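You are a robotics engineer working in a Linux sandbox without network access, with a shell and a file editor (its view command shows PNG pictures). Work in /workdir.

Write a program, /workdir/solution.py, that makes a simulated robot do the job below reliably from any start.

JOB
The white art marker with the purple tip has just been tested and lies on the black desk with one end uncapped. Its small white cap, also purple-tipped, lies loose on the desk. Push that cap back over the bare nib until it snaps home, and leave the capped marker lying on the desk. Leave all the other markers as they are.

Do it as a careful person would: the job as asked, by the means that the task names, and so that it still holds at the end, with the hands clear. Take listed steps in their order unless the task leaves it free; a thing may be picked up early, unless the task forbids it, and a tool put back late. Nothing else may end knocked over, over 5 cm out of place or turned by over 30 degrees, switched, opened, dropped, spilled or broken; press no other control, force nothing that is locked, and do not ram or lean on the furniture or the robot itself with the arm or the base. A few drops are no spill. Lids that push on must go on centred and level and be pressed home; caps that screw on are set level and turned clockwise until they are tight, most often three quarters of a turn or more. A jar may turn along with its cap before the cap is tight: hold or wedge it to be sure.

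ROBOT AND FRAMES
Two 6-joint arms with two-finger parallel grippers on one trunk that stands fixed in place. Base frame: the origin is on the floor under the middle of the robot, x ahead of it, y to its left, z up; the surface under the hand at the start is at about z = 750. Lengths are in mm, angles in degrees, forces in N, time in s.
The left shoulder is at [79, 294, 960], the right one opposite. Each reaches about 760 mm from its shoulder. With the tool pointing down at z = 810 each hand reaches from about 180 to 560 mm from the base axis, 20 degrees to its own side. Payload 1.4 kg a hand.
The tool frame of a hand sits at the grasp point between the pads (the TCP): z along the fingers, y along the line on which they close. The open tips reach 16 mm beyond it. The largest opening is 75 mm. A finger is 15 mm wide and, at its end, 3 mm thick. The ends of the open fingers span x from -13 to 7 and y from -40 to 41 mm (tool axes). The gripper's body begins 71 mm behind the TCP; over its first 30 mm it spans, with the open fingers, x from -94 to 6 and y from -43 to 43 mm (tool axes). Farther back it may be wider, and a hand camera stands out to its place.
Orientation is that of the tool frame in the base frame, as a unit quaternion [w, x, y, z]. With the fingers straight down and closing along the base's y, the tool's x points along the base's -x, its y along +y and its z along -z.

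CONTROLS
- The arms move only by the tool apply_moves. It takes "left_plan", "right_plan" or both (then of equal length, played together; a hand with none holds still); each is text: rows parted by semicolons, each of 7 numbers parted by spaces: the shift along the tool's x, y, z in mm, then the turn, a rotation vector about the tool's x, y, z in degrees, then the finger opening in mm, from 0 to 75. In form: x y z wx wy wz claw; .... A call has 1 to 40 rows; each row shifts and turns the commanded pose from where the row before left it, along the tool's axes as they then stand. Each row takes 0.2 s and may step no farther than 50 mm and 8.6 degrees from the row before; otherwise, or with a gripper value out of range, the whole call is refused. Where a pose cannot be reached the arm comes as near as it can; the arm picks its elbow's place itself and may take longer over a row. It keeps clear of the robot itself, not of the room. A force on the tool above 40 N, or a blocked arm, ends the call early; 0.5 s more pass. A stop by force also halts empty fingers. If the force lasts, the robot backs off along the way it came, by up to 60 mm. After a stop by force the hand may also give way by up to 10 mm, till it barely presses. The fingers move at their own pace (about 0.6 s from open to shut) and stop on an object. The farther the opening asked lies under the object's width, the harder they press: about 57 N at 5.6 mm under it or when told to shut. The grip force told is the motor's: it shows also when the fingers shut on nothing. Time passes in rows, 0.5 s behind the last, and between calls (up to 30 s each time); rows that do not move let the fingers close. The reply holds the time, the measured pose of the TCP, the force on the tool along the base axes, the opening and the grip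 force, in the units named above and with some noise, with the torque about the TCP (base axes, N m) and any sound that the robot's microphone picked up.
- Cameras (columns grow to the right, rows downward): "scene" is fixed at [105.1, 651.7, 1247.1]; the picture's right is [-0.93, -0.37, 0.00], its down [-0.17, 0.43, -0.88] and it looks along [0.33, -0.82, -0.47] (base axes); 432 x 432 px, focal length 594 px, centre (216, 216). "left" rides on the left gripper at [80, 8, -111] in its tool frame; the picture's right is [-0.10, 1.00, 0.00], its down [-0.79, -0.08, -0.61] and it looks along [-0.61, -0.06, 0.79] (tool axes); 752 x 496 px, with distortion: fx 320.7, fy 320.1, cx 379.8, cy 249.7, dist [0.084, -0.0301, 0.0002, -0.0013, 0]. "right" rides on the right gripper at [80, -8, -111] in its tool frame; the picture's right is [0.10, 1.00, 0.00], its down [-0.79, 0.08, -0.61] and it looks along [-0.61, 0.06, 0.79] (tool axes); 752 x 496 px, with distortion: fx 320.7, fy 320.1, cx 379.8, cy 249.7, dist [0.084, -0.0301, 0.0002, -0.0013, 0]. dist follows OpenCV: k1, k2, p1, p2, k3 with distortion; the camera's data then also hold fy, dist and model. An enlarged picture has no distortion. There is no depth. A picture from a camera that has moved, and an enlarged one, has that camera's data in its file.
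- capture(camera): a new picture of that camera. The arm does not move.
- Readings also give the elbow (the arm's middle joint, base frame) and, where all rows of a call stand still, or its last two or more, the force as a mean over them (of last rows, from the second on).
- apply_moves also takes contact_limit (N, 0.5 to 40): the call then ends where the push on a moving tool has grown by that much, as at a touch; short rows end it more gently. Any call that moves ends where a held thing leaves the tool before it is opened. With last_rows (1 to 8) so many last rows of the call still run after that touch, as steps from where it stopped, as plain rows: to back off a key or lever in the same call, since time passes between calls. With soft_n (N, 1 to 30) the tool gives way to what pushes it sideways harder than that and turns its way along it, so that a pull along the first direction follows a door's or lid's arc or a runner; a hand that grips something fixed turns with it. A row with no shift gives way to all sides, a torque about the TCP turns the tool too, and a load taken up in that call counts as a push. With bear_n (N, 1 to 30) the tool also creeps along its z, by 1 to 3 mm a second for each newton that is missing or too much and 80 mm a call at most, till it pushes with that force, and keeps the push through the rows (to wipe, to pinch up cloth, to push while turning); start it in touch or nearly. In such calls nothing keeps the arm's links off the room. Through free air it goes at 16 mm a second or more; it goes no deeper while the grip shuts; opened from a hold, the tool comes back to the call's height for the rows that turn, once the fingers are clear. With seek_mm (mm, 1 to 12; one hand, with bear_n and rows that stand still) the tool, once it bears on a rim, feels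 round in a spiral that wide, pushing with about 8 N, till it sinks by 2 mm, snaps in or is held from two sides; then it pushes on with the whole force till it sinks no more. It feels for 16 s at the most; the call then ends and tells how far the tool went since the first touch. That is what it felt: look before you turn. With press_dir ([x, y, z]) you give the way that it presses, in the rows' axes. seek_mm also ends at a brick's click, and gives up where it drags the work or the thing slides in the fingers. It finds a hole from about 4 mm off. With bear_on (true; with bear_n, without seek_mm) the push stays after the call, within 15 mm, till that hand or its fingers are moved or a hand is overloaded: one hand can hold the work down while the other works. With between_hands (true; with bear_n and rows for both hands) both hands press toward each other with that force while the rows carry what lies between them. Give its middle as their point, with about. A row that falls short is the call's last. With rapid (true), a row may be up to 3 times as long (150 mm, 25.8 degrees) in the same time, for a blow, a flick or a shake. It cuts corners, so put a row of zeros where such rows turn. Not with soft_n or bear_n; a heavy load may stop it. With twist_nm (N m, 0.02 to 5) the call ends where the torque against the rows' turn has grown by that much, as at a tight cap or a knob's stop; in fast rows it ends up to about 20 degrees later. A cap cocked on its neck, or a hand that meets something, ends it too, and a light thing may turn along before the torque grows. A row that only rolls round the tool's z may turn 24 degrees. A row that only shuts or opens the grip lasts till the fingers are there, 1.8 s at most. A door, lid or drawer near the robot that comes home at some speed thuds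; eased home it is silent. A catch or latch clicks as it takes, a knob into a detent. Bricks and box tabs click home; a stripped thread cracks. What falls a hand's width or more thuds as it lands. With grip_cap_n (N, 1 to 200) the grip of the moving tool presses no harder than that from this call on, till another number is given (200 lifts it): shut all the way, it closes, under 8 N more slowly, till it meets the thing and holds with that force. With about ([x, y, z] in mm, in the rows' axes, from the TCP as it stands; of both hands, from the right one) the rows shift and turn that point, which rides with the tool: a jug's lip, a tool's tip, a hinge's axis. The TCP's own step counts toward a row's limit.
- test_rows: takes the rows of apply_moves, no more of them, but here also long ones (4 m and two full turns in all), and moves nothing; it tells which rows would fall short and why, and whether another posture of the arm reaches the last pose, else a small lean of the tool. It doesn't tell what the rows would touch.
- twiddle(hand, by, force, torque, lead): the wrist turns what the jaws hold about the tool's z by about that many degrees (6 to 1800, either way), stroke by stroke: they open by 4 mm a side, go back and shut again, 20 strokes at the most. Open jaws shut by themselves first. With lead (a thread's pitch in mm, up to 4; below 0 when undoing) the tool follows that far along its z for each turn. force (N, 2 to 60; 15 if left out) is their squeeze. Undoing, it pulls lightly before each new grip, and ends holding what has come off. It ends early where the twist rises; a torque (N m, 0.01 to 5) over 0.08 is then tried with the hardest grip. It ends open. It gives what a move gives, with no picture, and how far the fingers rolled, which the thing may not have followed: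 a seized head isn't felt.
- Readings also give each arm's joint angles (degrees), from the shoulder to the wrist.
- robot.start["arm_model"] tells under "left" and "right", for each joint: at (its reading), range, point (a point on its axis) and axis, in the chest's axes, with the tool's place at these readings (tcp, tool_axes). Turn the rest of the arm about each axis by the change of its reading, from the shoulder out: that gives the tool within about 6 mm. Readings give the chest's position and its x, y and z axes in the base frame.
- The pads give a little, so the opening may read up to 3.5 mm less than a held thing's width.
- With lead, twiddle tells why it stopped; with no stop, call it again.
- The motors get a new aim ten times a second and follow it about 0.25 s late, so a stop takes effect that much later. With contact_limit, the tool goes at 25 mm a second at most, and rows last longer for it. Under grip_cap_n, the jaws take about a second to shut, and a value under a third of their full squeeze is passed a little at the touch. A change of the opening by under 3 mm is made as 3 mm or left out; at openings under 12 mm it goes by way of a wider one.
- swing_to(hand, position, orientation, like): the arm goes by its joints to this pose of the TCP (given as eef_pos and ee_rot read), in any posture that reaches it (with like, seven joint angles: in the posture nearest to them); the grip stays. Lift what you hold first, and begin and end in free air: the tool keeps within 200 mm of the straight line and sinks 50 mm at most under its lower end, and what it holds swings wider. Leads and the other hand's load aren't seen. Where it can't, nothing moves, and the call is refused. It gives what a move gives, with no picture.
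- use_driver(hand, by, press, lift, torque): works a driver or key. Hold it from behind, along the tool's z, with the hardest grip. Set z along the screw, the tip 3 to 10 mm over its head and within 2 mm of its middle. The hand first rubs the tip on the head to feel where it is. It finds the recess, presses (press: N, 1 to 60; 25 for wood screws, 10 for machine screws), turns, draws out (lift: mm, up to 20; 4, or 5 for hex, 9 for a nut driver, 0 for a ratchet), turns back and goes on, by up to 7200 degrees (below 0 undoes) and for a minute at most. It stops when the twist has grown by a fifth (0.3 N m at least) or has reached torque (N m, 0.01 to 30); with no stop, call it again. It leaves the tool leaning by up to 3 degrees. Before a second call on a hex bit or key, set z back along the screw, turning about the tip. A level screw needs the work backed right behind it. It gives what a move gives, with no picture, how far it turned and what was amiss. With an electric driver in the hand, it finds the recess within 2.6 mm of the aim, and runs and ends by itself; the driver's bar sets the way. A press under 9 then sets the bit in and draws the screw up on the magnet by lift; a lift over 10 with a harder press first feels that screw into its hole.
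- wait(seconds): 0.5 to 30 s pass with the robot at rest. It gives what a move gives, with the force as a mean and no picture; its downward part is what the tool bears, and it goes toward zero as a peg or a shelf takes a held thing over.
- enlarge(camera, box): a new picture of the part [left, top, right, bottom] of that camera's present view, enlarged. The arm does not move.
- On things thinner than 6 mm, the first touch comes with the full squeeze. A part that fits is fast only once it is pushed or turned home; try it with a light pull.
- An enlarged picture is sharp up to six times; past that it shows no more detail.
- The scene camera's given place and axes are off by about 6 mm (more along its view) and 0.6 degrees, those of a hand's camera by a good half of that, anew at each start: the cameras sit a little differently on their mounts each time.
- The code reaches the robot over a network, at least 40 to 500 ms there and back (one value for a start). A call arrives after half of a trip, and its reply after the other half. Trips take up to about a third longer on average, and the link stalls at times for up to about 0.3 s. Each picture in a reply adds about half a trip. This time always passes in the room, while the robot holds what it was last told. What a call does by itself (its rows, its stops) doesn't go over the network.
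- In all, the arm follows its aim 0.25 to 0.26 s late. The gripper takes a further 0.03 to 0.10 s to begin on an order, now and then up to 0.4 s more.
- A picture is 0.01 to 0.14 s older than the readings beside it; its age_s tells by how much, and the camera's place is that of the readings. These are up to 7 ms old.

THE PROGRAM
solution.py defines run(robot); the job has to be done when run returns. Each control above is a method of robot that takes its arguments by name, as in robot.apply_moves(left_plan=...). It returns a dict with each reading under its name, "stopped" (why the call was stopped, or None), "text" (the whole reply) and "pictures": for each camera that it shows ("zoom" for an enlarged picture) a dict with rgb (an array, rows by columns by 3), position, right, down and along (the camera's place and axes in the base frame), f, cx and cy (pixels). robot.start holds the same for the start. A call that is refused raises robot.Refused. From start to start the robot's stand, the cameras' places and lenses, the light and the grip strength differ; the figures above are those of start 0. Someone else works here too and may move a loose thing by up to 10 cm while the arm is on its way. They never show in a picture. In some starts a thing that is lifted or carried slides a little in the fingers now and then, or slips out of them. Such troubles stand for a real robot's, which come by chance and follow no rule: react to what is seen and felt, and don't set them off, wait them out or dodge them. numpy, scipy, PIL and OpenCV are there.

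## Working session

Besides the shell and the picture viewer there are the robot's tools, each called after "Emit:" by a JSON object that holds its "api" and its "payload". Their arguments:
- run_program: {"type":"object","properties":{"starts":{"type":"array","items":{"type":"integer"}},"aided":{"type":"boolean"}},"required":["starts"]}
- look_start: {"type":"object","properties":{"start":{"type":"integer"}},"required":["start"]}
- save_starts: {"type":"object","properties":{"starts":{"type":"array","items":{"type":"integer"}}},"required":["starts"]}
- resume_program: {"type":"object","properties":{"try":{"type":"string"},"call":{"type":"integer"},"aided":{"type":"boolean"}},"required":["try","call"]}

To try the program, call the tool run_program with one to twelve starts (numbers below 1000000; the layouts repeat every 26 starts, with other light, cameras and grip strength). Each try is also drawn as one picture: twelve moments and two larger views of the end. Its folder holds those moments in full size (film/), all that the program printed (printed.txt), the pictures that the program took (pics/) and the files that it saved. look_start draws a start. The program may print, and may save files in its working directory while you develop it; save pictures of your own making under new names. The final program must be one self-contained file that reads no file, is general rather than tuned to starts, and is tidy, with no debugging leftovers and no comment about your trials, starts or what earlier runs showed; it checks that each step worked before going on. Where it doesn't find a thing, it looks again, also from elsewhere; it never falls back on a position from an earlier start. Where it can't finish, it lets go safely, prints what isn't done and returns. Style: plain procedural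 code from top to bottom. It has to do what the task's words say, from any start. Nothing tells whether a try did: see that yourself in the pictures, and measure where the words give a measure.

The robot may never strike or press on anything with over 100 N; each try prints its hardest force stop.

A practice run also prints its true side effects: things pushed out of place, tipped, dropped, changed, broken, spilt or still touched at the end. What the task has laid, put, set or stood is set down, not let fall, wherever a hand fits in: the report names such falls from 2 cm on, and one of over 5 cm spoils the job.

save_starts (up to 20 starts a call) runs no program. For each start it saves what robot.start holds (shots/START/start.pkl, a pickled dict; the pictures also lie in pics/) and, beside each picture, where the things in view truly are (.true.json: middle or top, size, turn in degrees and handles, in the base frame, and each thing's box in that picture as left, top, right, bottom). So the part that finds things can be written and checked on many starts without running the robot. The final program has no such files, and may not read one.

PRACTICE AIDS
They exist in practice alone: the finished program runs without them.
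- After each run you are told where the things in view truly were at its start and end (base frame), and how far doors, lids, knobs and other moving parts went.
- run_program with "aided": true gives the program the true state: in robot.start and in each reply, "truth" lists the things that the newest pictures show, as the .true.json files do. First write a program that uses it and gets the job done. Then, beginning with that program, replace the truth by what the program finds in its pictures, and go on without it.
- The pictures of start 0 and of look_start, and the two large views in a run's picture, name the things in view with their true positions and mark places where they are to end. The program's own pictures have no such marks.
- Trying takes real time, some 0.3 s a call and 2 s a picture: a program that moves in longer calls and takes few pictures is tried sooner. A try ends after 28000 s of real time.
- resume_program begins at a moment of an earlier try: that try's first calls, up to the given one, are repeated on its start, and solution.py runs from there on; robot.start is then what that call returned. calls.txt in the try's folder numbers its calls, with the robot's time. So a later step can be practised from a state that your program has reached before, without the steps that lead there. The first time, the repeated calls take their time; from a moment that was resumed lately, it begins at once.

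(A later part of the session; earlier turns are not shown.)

```bash
cd /workdir && cat dev/p4_task.py
```

```text
# ---------------------------------------------------------------- finding the parts

SURVEY_PLACES = {       # x, y and the camera's side of the hand
    "left": ((335, 130, 180), (425, 130, 180), (340, 10, 150), (360, 290, 180), (280, 100, 180), (450, 230, 150)),
    "right": ((360, -30, 180), (425, -100, 185), (330, 0, 230), (285, -30, 180), (340, -200, 180), (340, 10, 260))}


def is_standing(found):
    return found["axis"][2] < -0.7


def ends_of(body, found):
    return [found["point"], found["point"] - body["length"] * found["axis"]]


def distance_from(body, found, place):
    """The distance of a place from a part, seen from above."""
    return min(np.linalg.norm((found["point"] - s * found["axis"] - place)[:2])
               for s in np.linspace(0, body["length"], 12))


def park(hand):
    """Take a hand to its own side, out of the other's way; a held part stays near the desk."""
    place = np.array([350.0, -310.0 * hand["sign"], hand["desk"] + (55 if hand["held"] else 150)])
    rotation = hand["pose"][1]
    if rotation[2, 2] > -0.8 or joint_room(hand, place, rotation) < 5:
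        rotation = grip_axes(-UP, heading(180), 0)
    if np.linalg.norm(place - hand["pose"][0]) > 20:
        travel(hand, place, rotation, lowest=place[2])


def look_closely(hand, body, expected, spread):
    """Find a part on the desk again in an enlarged picture; None if it is not where expected."""
    pic = take_picture(hand, ends_of(body, expected), spread + 14)
    found = search(pic, body, expected, spread)
    dbg_pic("close", pic, [(body, found)])  #D
    return found if found["support"] > 0.55 else None


def survey(job, hand, body):
    """Look over the desk for a part, from one place after another."""
    hand["claw"] = OPEN
    for x, y, azimuth in SURVEY_PLACES[hand["name"]]:
        travel(hand, np.array([x, y, 925.0]), grip_axes(-UP, heading(azimuth), 0), lowest=860)
        pic = take_picture(hand)
        markers, caps = find_on_desk(pic, job["marker"])
        dbg_pic("survey", pic, [(job["marker"], f) for f in markers] + [(CAP, f) for f in caps])  #D
        finds, other_body, others = (caps, job["marker"], markers) if body is CAP else (markers, CAP, caps)
        if others and not holder_of(job, other_body):
            job["on desk"][other_body["name"]] = (other_body, others[0], None)
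        for rough in finds:
            found = look_closely(hand, body, rough, 6.0)
            if found:
                return found
    raise Setback("the %s was not found" % body["name"])


def look_again(hand, body, expected, spread):
    found = look_closely(hand, body, expected, spread)
    if found is None:
        raise Setback("the %s is no longer where it was seen" % body["name"])
    return found


def held_pose(hand, tool=None):
    position, rotation = tool or hand["pose"]
    held = hand["held"]
    return dict(point=position + rotation @ held["point"], axis=rotation @ held["axis"], support=held["support"])


def keep_held_pose(hand, pic, found):
    position, rotation = pic["tool"]
    hand["held"].update(point=rotation.T @ (found["point"] - position), axis=rotation.T @ found["axis"],
                        support=found["support"])
    log("   held", hand["name"], hand["held"]["point"], hand["held"]["axis"], "lean %.1f" % np.degrees(np.arctan2(*hand["held"]["axis"][[0, 2]])), "support %.2f" % found["support"])  #D


def look_in_hand(hand):
    """See how the part sits in the fingers."""
    body = hand["held"]["body"]
    pic = take_picture(hand, ends_of(body, held_pose(hand)), 24.0)
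    found = search_in_fingers(pic, body, held_pose(hand, pic["tool"]))
    dbg_pic("inhand", pic, [(body, found)])  #D
    if found["support"] < 0.3:
        raise Setback("the %s does not show in the fingers" % body["name"])
    keep_held_pose(hand, pic, found)


# ---------------------------------------------------------------- picking up and laying down

# A grip is (way, lean, s, azimuth). The way is 1 if the working end points toward the camera and
# -1 if away from it, the lean is the angle between the fingers and the part, s is where the
# fingertips are, and azimuth is the camera's side for a standing cap, None for a lying part.
# Grips come in groups, the steadiest first.
STANDING_GRIPS = [[(1, lean, 11.0, azimuth) for azimuth in range(0, 360, 15)] for lean in (25.0, 40.0, 12.0)]
CAP_JOIN_GRIPS = [[(1, 60.0, 14.0, None)]] + STANDING_GRIPS
MARKER_JOIN_GRIPS = [[(1, 90.0, 47.0, None)]]
SPARE_PLACES = {"left": ((360, 200), (370, 60), (330, 340)), "right": ((340, -50), (330, 30), (320, -200))}


def carrying_grips(body):
    """Grips that are good enough to move a part."""
    shifts = (0.0,) if body is CAP else (0.0, 30.0)
    return [[(way, lean, body["length"] / 2 + side * shift, None) for way in (1, -1) for side in (1, -1)]
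            for lean in (90.0, 75.0, 60.0) for shift in shifts] + STANDING_GRIPS


def grasp_pose(found, grip):
    way, lean, s, azimuth = grip
    if is_standing(found):
        rotation = grip_axes(-UP, heading(azimuth), lean)
        return found["point"] - s * found["axis"] - rotation @ [2.5, 0, 16], rotation
    rotation = grip_axes(way * unit(found["axis"] * [1, 1, 0]), UP, lean)
    return found["point"] - s * found["axis"] - 6.5 * UP - rotation @ [-0.5, 0, 16], rotation


def holder_of(job, body):
    return next((hand for hand in job["hands"] if hand["held"] and hand["held"]["body"] is body), None)


def neighbours(job, body):
    return [(other, found) for other, found, _ in job["on desk"].values() if other is not body]


def room_at(hand, position, rotation):
    """The least room, in degrees or mm, that the joints and the hand have at a pose and above it."""
    places = [position + height * UP for height in (0, 30, 55)]
    return min(min(joint_room(hand, place, rotation), stand_clearance(place, rotation) - 4) for place in places)


def choose_grip(job, hand, body, found, groups):
    """From the first group that has one, the grip with the most room, also between things."""
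    def room(grip):
        position, rotation = grasp_pose(found, grip)
        fingers = [position + rotation @ [0, y, 10] for y in (-24, 24)]
        gaps = [distance_from(*near, finger) - 12 for near in neighbours(job, body) for finger in fingers]
        return min([room_at(hand, position, rotation)] + gaps)

    for grips in groups:
        grips = [grip for grip in grips if is_standing(found) == (grip[3] is not None)]
        if grips and max(map(room, grips)) > 5:
            return max(grips, key=room)
    return None


def grasp(job, hand, body, found, grip):
    """Close in on a part by sight, shut the fingers, lift it and check that it came along."""
    position, rotation = grasp_pose(found, grip)
    hand["claw"] = AJAR
    travel(hand, position + 55 * UP, rotation, lowest=850)
    found = look_again(hand, body, found, 24.0)
    for height in (27, 8, 0, 0, 0) if body is CAP else (27, 0, 0, 0):
        position, rotation = grasp_pose(found, grip)
        miss = np.abs(row_between(hand["pose"], (position, rotation), 0)[:3])
        log("   grasp miss", height, np.array(row_between(hand["pose"], (position, rotation), 0)))  #D
        if (miss < ((1.5, 2.0, 1.5) if body is CAP else (4.0, 4.0, 2.0))).all():
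            break
        go(hand, position + height * UP, rotation, pace=12.0, learn=height > 0 or is_standing(found))
        found = look_again(hand, body, found, 6.0)
    set_claw(hand, SHUT)
    if not THINNEST_GRIP < hand["opening"] < THICKEST_GRIP:
        raise Setback("the fingers missed the %s" % body["name"])
    position, rotation = hand["pose"]
    point, axis = rotation.T @ (found["point"] - position), rotation.T @ found["axis"]
    hand["held"] = dict(body=body, grip=grip, point=point * [1, 0, 1], axis=unit(axis * [1, 0, 1]), support=0.7)
    hand["desk"] = min(end[2] for end in ends_of(body, found)) - (0 if is_standing(found) else 7)
    if body is MARKER and job["home"] is None:
        job["home"] = dict(found, hand=hand, grip=grip)
    go(hand, position + 30 * UP, rotation, pace=10.0)
    look_in_hand(hand)


def pick_up(job, hand, body, groups):
    """Find a part and take it in one of the grips; False if this hand cannot reach any."""
    park(other_hand(job, hand))
    _, found, laid_by = job["on desk"].pop(body["name"], (None, None, None))
    if laid_by is not hand:
        found = survey(job, hand, body)
    grip = choose_grip(job, hand, body, found, groups)
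    log("   grip", hand["name"], body["name"], grip)  #D
    if grip is None:
        job["on desk"][body["name"]] = (body, found, None)
        return False
    grasp(job, hand, body, found, grip)
    return True


def other_hand(job, hand):
    return job["hands"][hand is job["hands"][0]]


def tool_pose_for(hand, point, axis, camera_side):
    """The tool pose that puts the held part's point and axis there."""
    held = hand["held"]
    own = grip_axes(held["axis"], held["grip"][0] * np.cross([0, 1, 0], held["axis"]), 0)
    rotation = grip_axes(axis, camera_side, 0) @ own.T
    return point - rotation @ held["point"], rotation


def lay_down(job, hand, point, axis, camera_side=UP):
    """Carry the held part to a place, lower it until the desk stops the hand, and let go."""
    body = hand["held"]["body"]
    point = np.array([point[0], point[1], hand["desk"] + (0 if axis[2] < -0.7 else 7)])
    position, rotation = tool_pose_for(hand, point, axis, camera_side)
    travel(hand, position + 28 * UP, rotation, lowest=position[2] + 38)
    look_in_hand(hand)
    position, rotation = tool_pose_for(hand, point, axis, camera_side)
    for depth in range(-12, 37, 4):
        before = hand["pose"][0][2]
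        go(hand, position - depth * UP, rotation, pace=8.0, learn=False)
        height = hand["pose"][0][2]
        log("   down", depth, "lag %.1f step %.1f" % (height - position[2] + depth, before - height))  #D
        if height - (position[2] - depth) > 4.0 and before - height < 1.5:
            break
    else:
        raise Setback("the desk was not felt under the %s" % body["name"])
    job["on desk"][body["name"]] = (body, held_pose(hand), hand)
    go(hand, *hand["pose"], learn=False)
    hand["held"] = None
    set_claw(hand, AJAR)
    go(hand, hand["pose"][0] + 50 * UP, rotation, pace=15.0)


def lay_aside(job, hand, taker):
    """Set the held part down at a free place, turned so that the taker can grip it either way."""
    body = hand["held"]["body"]
    choices = []
    for x, y in SPARE_PLACES[taker["name"]]:
        place = np.array([x, y, REST_Z])
        if hand["held"]["grip"][3] is None:
            across = unit(np.cross(taker["shoulder"] - place, UP)) * taker["sign"]
            poses = [(place + axis * body["length"] / 2, axis, UP) for axis in (across, -across)]
        else:
            poses = [(place, -UP, hand["shoulder"] - place)]
        free = min([140] + [distance_from(*near, place) for near in neighbours(job, body)])
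        choices += [(room_at(hand, *tool_pose_for(hand, *pose)) > 3, free, pose) for pose in poses]
    lay_down(job, hand, *max(choices, key=lambda choice: choice[:2])[2])


def fetch(job, hand, body, groups):
    """Get a part into a hand in one of the grips. Where the wrist cannot turn that far or the arm
    cannot reach, the part is first taken some other way and set down at a better place."""
    other = other_hand(job, hand)
    for _ in range(8):
        holder = holder_of(job, body)
        if holder is hand and any(hand["held"]["grip"] in grips for grips in groups):
            return
        if holder:
            park(other_hand(job, holder))
            lay_aside(job, holder, hand)
        elif not pick_up(job, hand, body, groups + carrying_grips(body)):
            if other["held"]:
                park(hand)
                lay_aside(job, other, other)
            if not pick_up(job, other, body, carrying_grips(body)):
                break
    raise Setback("the %s could not be taken in a useful grip" % body["name"])


# ---------------------------------------------------------------- joining

JOINT_PLACES = ((370, 205), (345, 230), (395, 225))     # of the nib; each gives another background
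JOINT_AXIS = heading(-78, 17)
CAMERA_ROLL = {"left": 22.0, "right": -62.0}            # about that axis, from straight above
STAGES = (4.0, -4.0, -11.0, -18.0)                      # gaps from the nib to the cap's mouth


def camera_side(hand):
    sideways = unit(np.cross(UP, JOINT_AXIS))
    roll = np.radians(CAMERA_ROLL[hand["name"]])
    return np.cos(roll) * np.cross(JOINT_AXIS, sideways) + np.sin(roll) * sideways


def marker_beyond(s):
    """The stretch of the marker that a cap does not hide."""
    return dict(MARKER, sides=[side for side in MARKER["sides"] if side[0] >= s],
                rims=[rim for rim in MARKER["rims"] if rim[0] >= s])


def view_joint(job, hand, gap, spread):
    """The marker and the cap in one hand's picture. job["skew"] is how far the right arm's
    readings put a place from where the left arm's readings put it."""
    other = other_hand(job, hand)
    own, facing = held_pose(hand), held_pose(other)
    facing["point"] = facing["point"] + hand["sign"] * job["skew"]
    facing["axis"] = -own["axis"]
    marker, cap = (own, facing) if hand["name"] == "left" else (facing, own)
    pic = take_picture(hand, ends_of(CAP, cap) + [marker["point"], marker["point"] - 90 * marker["axis"]], 12 + spread)
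    bodies = [marker_beyond(1 - gap), CAP][::-hand["sign"]]
    own = search_in_fingers(pic, bodies[0], held_pose(hand, pic["tool"]))
    facing = search(pic, bodies[1], facing, spread)
    dbg_pic("joint", pic, [(bodies[0], own), (bodies[1], facing)])  #D
    if min(own["support_in_view"], facing["support_in_view"]) < 0.27:
        raise Setback("the %s camera does not show the cap and the nib clearly" % hand["name"])
    keep_held_pose(hand, pic, own)
    return (own, facing) if hand["name"] == "left" else (facing, own)


def measure_joint(job, cameras, gap, spread):
    """The marker's axis, the mouth's offset from the nib and the cap's tilt from that axis, as the
    right arm reads them. Each view counts mainly across its line of sight."""
    views = [view_joint(job, hand, gap, spread) for hand in cameras]
    axis = views[0][0]["axis"]
    offset_weight, offset_sum, tilt_weight, tilt_sum = np.zeros((3, 3)), 0, np.zeros((3, 3)), 0
    for marker, cap in views:
        spin = Rotation.align_vectors([axis], [marker["axis"]])[0].as_matrix()
        ray = spin @ unit(cap["point"] - cap["eye"])
        across = unit(np.cross(axis, ray))
        weight = 0.85 * np.outer(across, across) + 0.15 * np.eye(3) - 0.147 * np.outer(ray, ray)
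        offset_weight += weight
        offset_sum += weight @ spin @ (cap["point"] - marker["point"])
        weight = np.outer(across, across) + 0.01 * np.eye(3)
        tilt_weight += weight
        tilt_sum += weight @ spin @ (-cap["axis"] - marker["axis"])
    offset = np.linalg.solve(offset_weight, offset_sum)
    left, right = job["hands"]
    job["skew"] = held_pose(right)["point"] - offset - held_pose(left)["point"]
    log("JOINT gap %.2f" % (offset @ axis), "lat", offset - (offset @ axis) * axis, "tilt", np.degrees(np.linalg.solve(tilt_weight, tilt_sum)), "skew", job["skew"])  #D
    return axis, offset, np.linalg.solve(tilt_weight, tilt_sum)


def steer_cap(right, axis, offset, tilt, gap):
    """Move the cap so that its mouth is on the marker's axis, gap mm before the nib."""
    position, rotation = right["pose"]
    mouth = held_pose(right)["point"]
    spin = Rotation.from_rotvec(np.cross(tilt, axis)).as_matrix()
    go_exactly(right, mouth + gap * axis - offset + spin @ (position - mouth), spin @ rotation, 8.0, 0.7)


def bring_together(job, place):
    """Hold the marker out, and the cap before its nib and in line with it."""
    left, right = job["hands"]
    nib = np.array([*place, 815.0])
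    nib[2] += max(0, 28 - desk_clearance(*tool_pose_for(right, nib - SEAT * JOINT_AXIS, -JOINT_AXIS, camera_side(right))))
    travel(left, *tool_pose_for(left, nib, JOINT_AXIS, camera_side(left)))
    look_in_hand(left)
    go(left, *tool_pose_for(left, nib, JOINT_AXIS, camera_side(left)))
    aside = nib + 20 * camera_side(right)
    travel(right, *tool_pose_for(right, aside + 90 * JOINT_AXIS, -JOINT_AXIS, camera_side(right)), lowest=820)
    look_in_hand(right)
    job["joining"], job["skew"] = True, np.zeros(3)
    go(right, *tool_pose_for(right, aside + 45 * JOINT_AXIS, -JOINT_AXIS, camera_side(right)))
    steer_cap(right, *measure_joint(job, [right], 45.0, 40.0), 18.0)
    steer_cap(right, *measure_joint(job, [right], 18.0, 10.0), 12.0)


def slide_on(job):
    """Slide the cap over the nib in stages, going on only while the two are in line."""
    left, right = job["hands"]
    gap, spread = 12.0, 10.0
    for _ in range(14):
        axis, offset, tilt = measure_joint(job, [right, left], gap, spread)
        gap, spread = offset @ axis, 4.0
        if gap < STAGES[-1] + 1.5:
            return axis
        in_line = np.linalg.norm(offset - gap * axis) < 1.5 and np.linalg.norm(tilt) < np.radians(3.5)
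        if in_line or gap > STAGES[0] + 3:
            gap = next(stage for stage in STAGES if stage < gap - 1.5)
        steer_cap(right, axis, offset, tilt, gap)
    raise Setback("the cap would not slide over the nib")


def joint_give(hand, point, force):
    """How far each joint's command must lead for the hand to exert a force at a point."""
    q = joints_for(hand, *hand["pose"])
    position, rotation = pose_for(hand, q)
    local = rotation.T @ (point - position)
    torques = []
    for nudge in np.eye(6) * 0.01:
        moved, turned = pose_for(hand, q + nudge)
        torques.append(force @ (moved + turned @ local - point) / np.radians(0.01) / 1000)
    return np.degrees(np.array(torques) / JOINT_STIFFNESS)


def press_home(job, axis):
    """Press both hands toward each other, harder step by step, until the cap snaps."""
    left, right = job["hands"]
    pushes = [(hand, joints_for(hand, *hand["command"]), joint_give(hand, held_pose(hand)["point"], way))
              for hand, way in ((left, held_pose(left)["axis"]), (right, -axis))]

    def push(forces):
        return send([(hand, [rest + force * give for force in forces]) for hand, rest, give in pushes])

    snapped, force = False, 0.0
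    while force < 32 and not snapped:
        snapped = "snap" in push(force + np.array([1, 2, 3, 4, 4.0]))["text"]
        force += 4
    log("PRESS", force, snapped)  #D
    push(np.linspace(force, 0, 2 + int(force / 3))[1:])
    if snapped:
        note_capped(job)
        return
    axis, offset, _ = measure_joint(job, [right, left], -SEAT, 4.0)
    if offset @ axis > 0.6 - SEAT:
        raise Setback("the cap did not snap home")
    note_capped(job)


def note_capped(job):
    """From now on the left hand holds a capped marker and the right hand is to let go."""
    left, right = job["hands"]
    held = left["held"]
    held.update(body=CAPPED, point=held["point"] + (CAP["length"] - SEAT) * held["axis"], support=0.7)
    job["marker"], right["held"] = CAPPED, None


def draw_apart(job):
    """Take the right hand straight back from the nib, with the cap if it is still loose."""
    right = job["hands"][1]
    if not right["held"]:
        set_claw(right, AJAR)
    go(right, right["pose"][0] + 70 * JOINT_AXIS + 10 * UP, right["pose"][1], pace=12.0)
    job["joining"] = False


# ---------------------------------------------------------------- the job

def put_back(job):
    """Lay the capped marker where and how it lay, and check it there."""
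    home = job["home"]
    hand = home["hand"]
    park(other_hand(job, hand))
    fetch(job, hand, CAPPED, [[home["grip"]]])
    axis = unit(home["axis"] * [1, 1, 0])
    point = home["point"] + (CAP["length"] - SEAT) * axis
    lay_down(job, hand, point, axis)
    found = look_again(hand, CAPPED, job["on desk"].pop(CAPPED["name"])[1], 10.0)
    if np.linalg.norm((found["point"] - point)[:2]) > 25 or angle_between(found["axis"], axis) > 15:
        raise Setback("the capped marker has moved off its place")


def recover(job):
    """After a setback: see what the hands still hold and take them clear of the work."""
    reply = job["hands"][0]["robot"].wait(seconds=1.0)
    for hand in job["hands"]:
        note_readings(hand, reply)
        if hand["opening"] < THINNEST_GRIP:
            hand["held"] = None
    if job["joining"]:
        draw_apart(job)
    for hand in job["hands"]:
        position, rotation = hand["pose"]
        if not hand["held"] and position[2] < DESK_Z + 90:
            set_claw(hand, AJAR)
            go(hand, position + 60 * UP, rotation, pace=15.0)


def let_go_safely(job):
    for hand in job["hands"][::-1]:
        try:
            if hand["held"]:
                lay_aside(job, hand, hand)
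            park(hand)
        except Setback as setback:
            print("The %s hand could not be cleared: %s." % (hand["name"], setback))


def run(robot):
    left, right = new_hand(robot, "left"), new_hand(robot, "right")
    job = {"hands": (left, right), "marker": MARKER, "on desk": {}, "home": None,
           "joining": False, "skew": np.zeros(3)}
    joins, done = 0, False
    for attempt in range(12):
        try:
            if attempt == 0:
                calibrate_camera(left)
                calibrate_camera(right)
            else:
                recover(job)
            if job["marker"] is MARKER:
                fetch(job, left, MARKER, MARKER_JOIN_GRIPS)
                fetch(job, right, CAP, CAP_JOIN_GRIPS)
                fetch(job, left, MARKER, MARKER_JOIN_GRIPS)     # in case it was laid aside meanwhile
                joins += 1
                bring_together(job, JOINT_PLACES[(joins - 1) % len(JOINT_PLACES)])
                press_home(job, slide_on(job))
                draw_apart(job)
            put_back(job)
            done = True
            break
        except Setback as setback:
            log("SETBACK", setback)  #D
            print("t=%.0f" % DBG["t"], end=" ")  #D
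            print("Trying again: %s." % setback)
    let_go_safely(job)
    if done:
        print("The cap is home and the marker lies on the desk.")
    elif job["marker"] is CAPPED:
        print("Not done: the cap is home, but the marker is not back in its place.")
    else:
        print("Not done: the cap is not on the marker.")
```

```bash
cd /workdir && cat dev/draw.py dev/t_hand.py dev/t_view.py dev/t_geo.py dev/test_find.py; ls runs/008_start3
```

```text
def overlay(pic, items, scale=1):
    im = pic["rgb"].copy()
    if scale != 1: im = cv2.resize(im, None, fx=scale, fy=scale, interpolation=cv2.INTER_CUBIC)
    for body, f in items:
        sh = outline(body, f["point"], f["axis"], pic["position"])
        X = sh["points"] + (sh["lobes"] @ f["lobes"])[:, None] * sh["normals"]
        for uv, ok in zip(project(pic, X) * scale, f["held"]):
            cv2.circle(im, (int(np.clip(uv[0],-999,9999)), int(np.clip(uv[1],-999,9999))), 2, (0, 255, 0) if ok else (255, 0, 0), -1)
    return im
import sys, pickle, glob, os
sys.path.insert(0,'/workdir'); os.chdir('/tmp')
from solution import *
def tool_frame(pic,f):
    p,r=pic['tool']; return r.T@(f['point']-p), r.T@f['axis']
for run in sys.argv[1:]:
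    ref=None; rows=[]
    for fn in sorted(glob.glob('/workdir/runs/%s/pk_*.pkl'%run)):
        pic,items=pickle.load(open(fn,'rb'))
        if not items or items[0][0]['name']!='cap' or not ('inhand' in fn or 'joint' in fn): continue
        pic=prepare(pic)
        if ref is None: ref=tool_frame(pic,items[0][1]); print(run,'ref',ref)
        p,r=pic['tool']
        near=dict(point=p+r@ref[0],axis=r@ref[1],support=9)
        f=fit(pic,CAP,near['point'],near['axis'],depth_sd=3,tilt_sd=3)
        g=search_in_fingers(pic,CAP,near)
        old=fit(pic,CAP,items[0][1]['point'],items[0][1]['axis'],depth_sd=3,tilt_sd=3)
        def d(f):
            a,b=tool_frame(pic,f); return '%s lean %5.1f y%5.1f s %.2f p %.1f'%(a,np.degrees(np.arctan2(b[0],b[2])),np.degrees(b[1]),f['support'],f['paint'])
        rows.append(' '.join([fn[-14:-4],d(f),str(f['lobes']),'| srch',d(g) if g['support']>f['support'] else '-','| old %.2f'%old['support'], 'lean %.0f'%np.degrees(np.arctan2(*tool_frame(pic,old)[1][[0,2]]))]))
    print('\n'.join(rows[:12]))
import sys, pickle, glob, os
sys.path.insert(0,'/workdir'); os.chdir('/tmp')
from solution import *
tiles=[]
for spec in sys.argv[1:]:
    run,n=spec.split(':')
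    pic,items=pickle.load(open(glob.glob('/workdir/runs/%s/pk_%03d_*.pkl'%(run,int(n)))[0],'rb'))
    p,r=pic['tool']
    c=project(pic,p+r@[0,0,14.]); w=int(pic['f']*26/150)
    im=cv2.getRectSubPix(pic['rgb'],(2*w,int(2.2*w)),tuple(map(float,c)))
    im=cv2.resize(im,(450,495),interpolation=cv2.INTER_CUBIC)
    im=(255*(im/255.)**0.6).astype(np.uint8)
    cv2.putText(im,spec,(5,20),0,0.6,(255,255,0),1); tiles.append(im)
while len(tiles)%4: tiles.append(0*tiles[0])
cv2.imwrite('/tmp/m.png',np.vstack([np.hstack(tiles[i:i+4]) for i in range(0,len(tiles),4)])[...,::-1])
import sys; sys.path.insert(0,'/workdir/dev')
from t_reach import *
import itertools
from scipy.spatial import cKDTree
def box(x0,x1,y0,y1,z0,z1,n=5): return np.array(list(itertools.product(np.linspace(x0,x1,n),np.linspace(y0,y1,n),np.linspace(z0,z1,3))))
BODY=np.r_[box(-94,6,-50,50,-101,-71),box(0,100,-25,25,-135,-95),box(-89,1,-55,55,-240,-150),box(-50,6,-25,25,-71,-30,3)]
def side(axis,roll):
    sw=unit(np.cross(UP,axis)); r=np.radians(roll); return np.cos(r)*np.cross(axis,sw)+np.sin(r)*sw
def held(h,lean,pt): h['held']=dict(point=np.array(pt,float),axis=np.array([np.sin(np.radians(lean)),0,np.cos(np.radians(lean))]),grip=(1,))
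def ev(x,y,z,az,pitch,rl,rr):
    axis=heading(az,pitch); nib=np.array([x,y,z],float)
    held(L,90,[45,0,11]); pl=tool_pose_for(L,nib,axis,side(axis,rl))
    out=dict(jl=joint_room(L,*pl),dl=min(desk_clearance(*pl),z-143*axis[2]-7-750),jr=99,dr=99,st=stand_clearance(*pl),mut=99)
    tl=cKDTree(pl[0]+BODY@pl[1].T)
    cl=pl[0]+pl[1]@L['mount']; out['bgl']=(cl+(nib-cl)*(750-cl[2])/(nib-cl)[2])[:2].round()
    for lean,pt in ((21,[5,0,26]),(60,[12,0,18])):
        held(R,lean,pt)
        for gap in (-22,60):
            pr=tool_pose_for(R,nib+gap*axis,-axis,side(axis,rr))
            out['jr']=min(out['jr'],joint_room(R,*pr)); out['dr']=min(out['dr'],desk_clearance(*pr)); out['st']=min(out['st'],stand_clearance(*pr))
            out['mut']=min(out['mut'],tl.query(pr[0]+BODY@pr[1].T)[0].min())
            if gap<0 and lean==21:
                cr=pr[0]+pr[1]@R['mount']; out['bgr']=(cr+(nib-cr)*(750-cr[2])/(nib-cr)[2])[:2].round()
    return out
fmt=lambda o:' '.join('%s %s'%(k,('%.0f'%v if np.isscalar(v) else v)) for k,v in o.items())
print('now',fmt(ev(370,205,823,-78,17,22,-62)))
res=[]
for x,y,az,pitch,rl,sep in itertools.product((330,360,390),(130,160,190),(-110,-100,-90,-80),(15,25,35),(10,25,40),(65,80)):
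    z=757+143*np.sin(np.radians(pitch))+15
    o=ev(x,y,z,az,pitch,rl,rl-sep)
    sc=min(o['jl'],o['jr'],o['dl'],o['dr']-8,o['st']-10,o['mut']-15)
    if sc>11: res.append((sc,(x,y,round(z),az,pitch,rl,rl-sep),o))
res.sort(key=lambda r:(r[1][4],r[2]['bgr'][1]))
last={}
for sc,p,o in res:
    last[p[4]]=last.get(p[4],0)+1
    if last[p[4]]<14: print('%.0f'%sc,p,fmt(o))
import sys,pickle,json,time; sys.path.insert(0,'dev')
exec(open('dev/p1_head.py').read()+open('dev/p2_vision.py').read()+open('dev/draw.py').read())
np.set_printoptions(precision=0,suppress=True,linewidth=200)
for s in range(26):
    d=pickle.load(open(f'shots/{s}/start.pkl','rb'))
    T={t['name']:np.array(t['centre']) for t in json.load(open(f'shots/{s}/pics/000_scene.true.json'))['things']}
    line=f'{s:2d}'
    for h in ('left','right'):
        t=time.time(); pic=prepare(d['pictures'][h]); F=find_on_desk(pic)
        line+=f' | '
        for m in F['marker']: line+=f" M{m['support']:.2f}/{np.linalg.norm(m['point']-T['purple-tipped art marker']-[67,0,0]):.0f}"
        for m in F['cap']: line+=f" C{m['support']:.2f}/{np.linalg.norm(m['point']-T['fine end cap']+[0,0,15]):.0f}/{angle_between(m['axis'],-UP):.0f}"
    print(line)
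calls.txt
film
film.png
log.txt
ov_001_survey.jpg
ov_002_close.jpg
ov_003_close.jpg
ov_004_close.jpg
ov_005_close.jpg
ov_006_inhand.jpg
ov_007_inhand.jpg
ov_008_close.jpg
ov_009_close.jpg
ov_010_close.jpg
ov_011_close.jpg
ov_012_close.jpg
ov_013_inhand.jpg
ov_014_survey.jpg
ov_015_close.jpg
ov_016_close.jpg
ov_017_close.jpg
ov_018_close.jpg
ov_019_close.jpg
ov_020_close.jpg
ov_021_inhand.jpg
ov_022_inhand.jpg
ov_023_inhand.jpg
ov_024_joint.jpg
ov_025_joint.jpg
ov_026_joint.jpg
ov_027_joint.jpg
ov_028_joint.jpg
ov_029_joint.jpg
ov_030_joint.jpg
ov_031_joint.jpg
ov_032_joint.jpg
ov_033_joint.jpg
ov_034_joint.jpg
ov_035_joint.jpg
ov_036_joint.jpg
ov_037_joint.jpg
ov_038_joint.jpg
ov_039_joint.jpg
ov_040_joint.jpg
ov_041_joint.jpg
ov_042_inhand.jpg
ov_043_close.jpg
ov_044_close.jpg
ov_045_close.jpg
ov_046_inhand.jpg
ov_047_inhand.jpg
ov_048_close.jpg
pics
pk_001_survey.pkl
pk_002_close.pkl
pk_003_close.pkl
pk_004_close.pkl
pk_005_close.pkl
pk_006_inhand.pkl
pk_007_inhand.pkl
pk_008_close.pkl
pk_009_close.pkl
pk_010_close.pkl
pk_011_close.pkl
pk_012_close.pkl
pk_013_inhand.pkl
pk_014_survey.pkl
pk_015_close.pkl
pk_016_close.pkl
pk_017_close.pkl
pk_018_close.pkl
pk_019_close.pkl
pk_020_close.pkl
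pk_021_inhand.pkl
pk_022_inhand.pkl
pk_023_inhand.pkl
pk_024_joint.pkl
pk_025_joint.pkl
pk_026_joint.pkl
pk_027_joint.pkl
pk_028_joint.pkl
pk_029_joint.pkl
pk_030_joint.pkl
pk_031_joint.pkl
pk_032_joint.pkl
pk_033_joint.pkl
pk_034_joint.pkl
pk_035_joint.pkl
pk_036_joint.pkl
pk_037_joint.pkl
pk_038_joint.pkl
pk_039_joint.pkl
pk_040_joint.pkl
pk_041_joint.pkl
pk_042_inhand.pkl
pk_043_close.pkl
pk_044_close.pkl
pk_045_close.pkl
pk_046_inhand.pkl
pk_047_inhand.pkl
pk_048_close.pkl
printed.txt
solution.py
```

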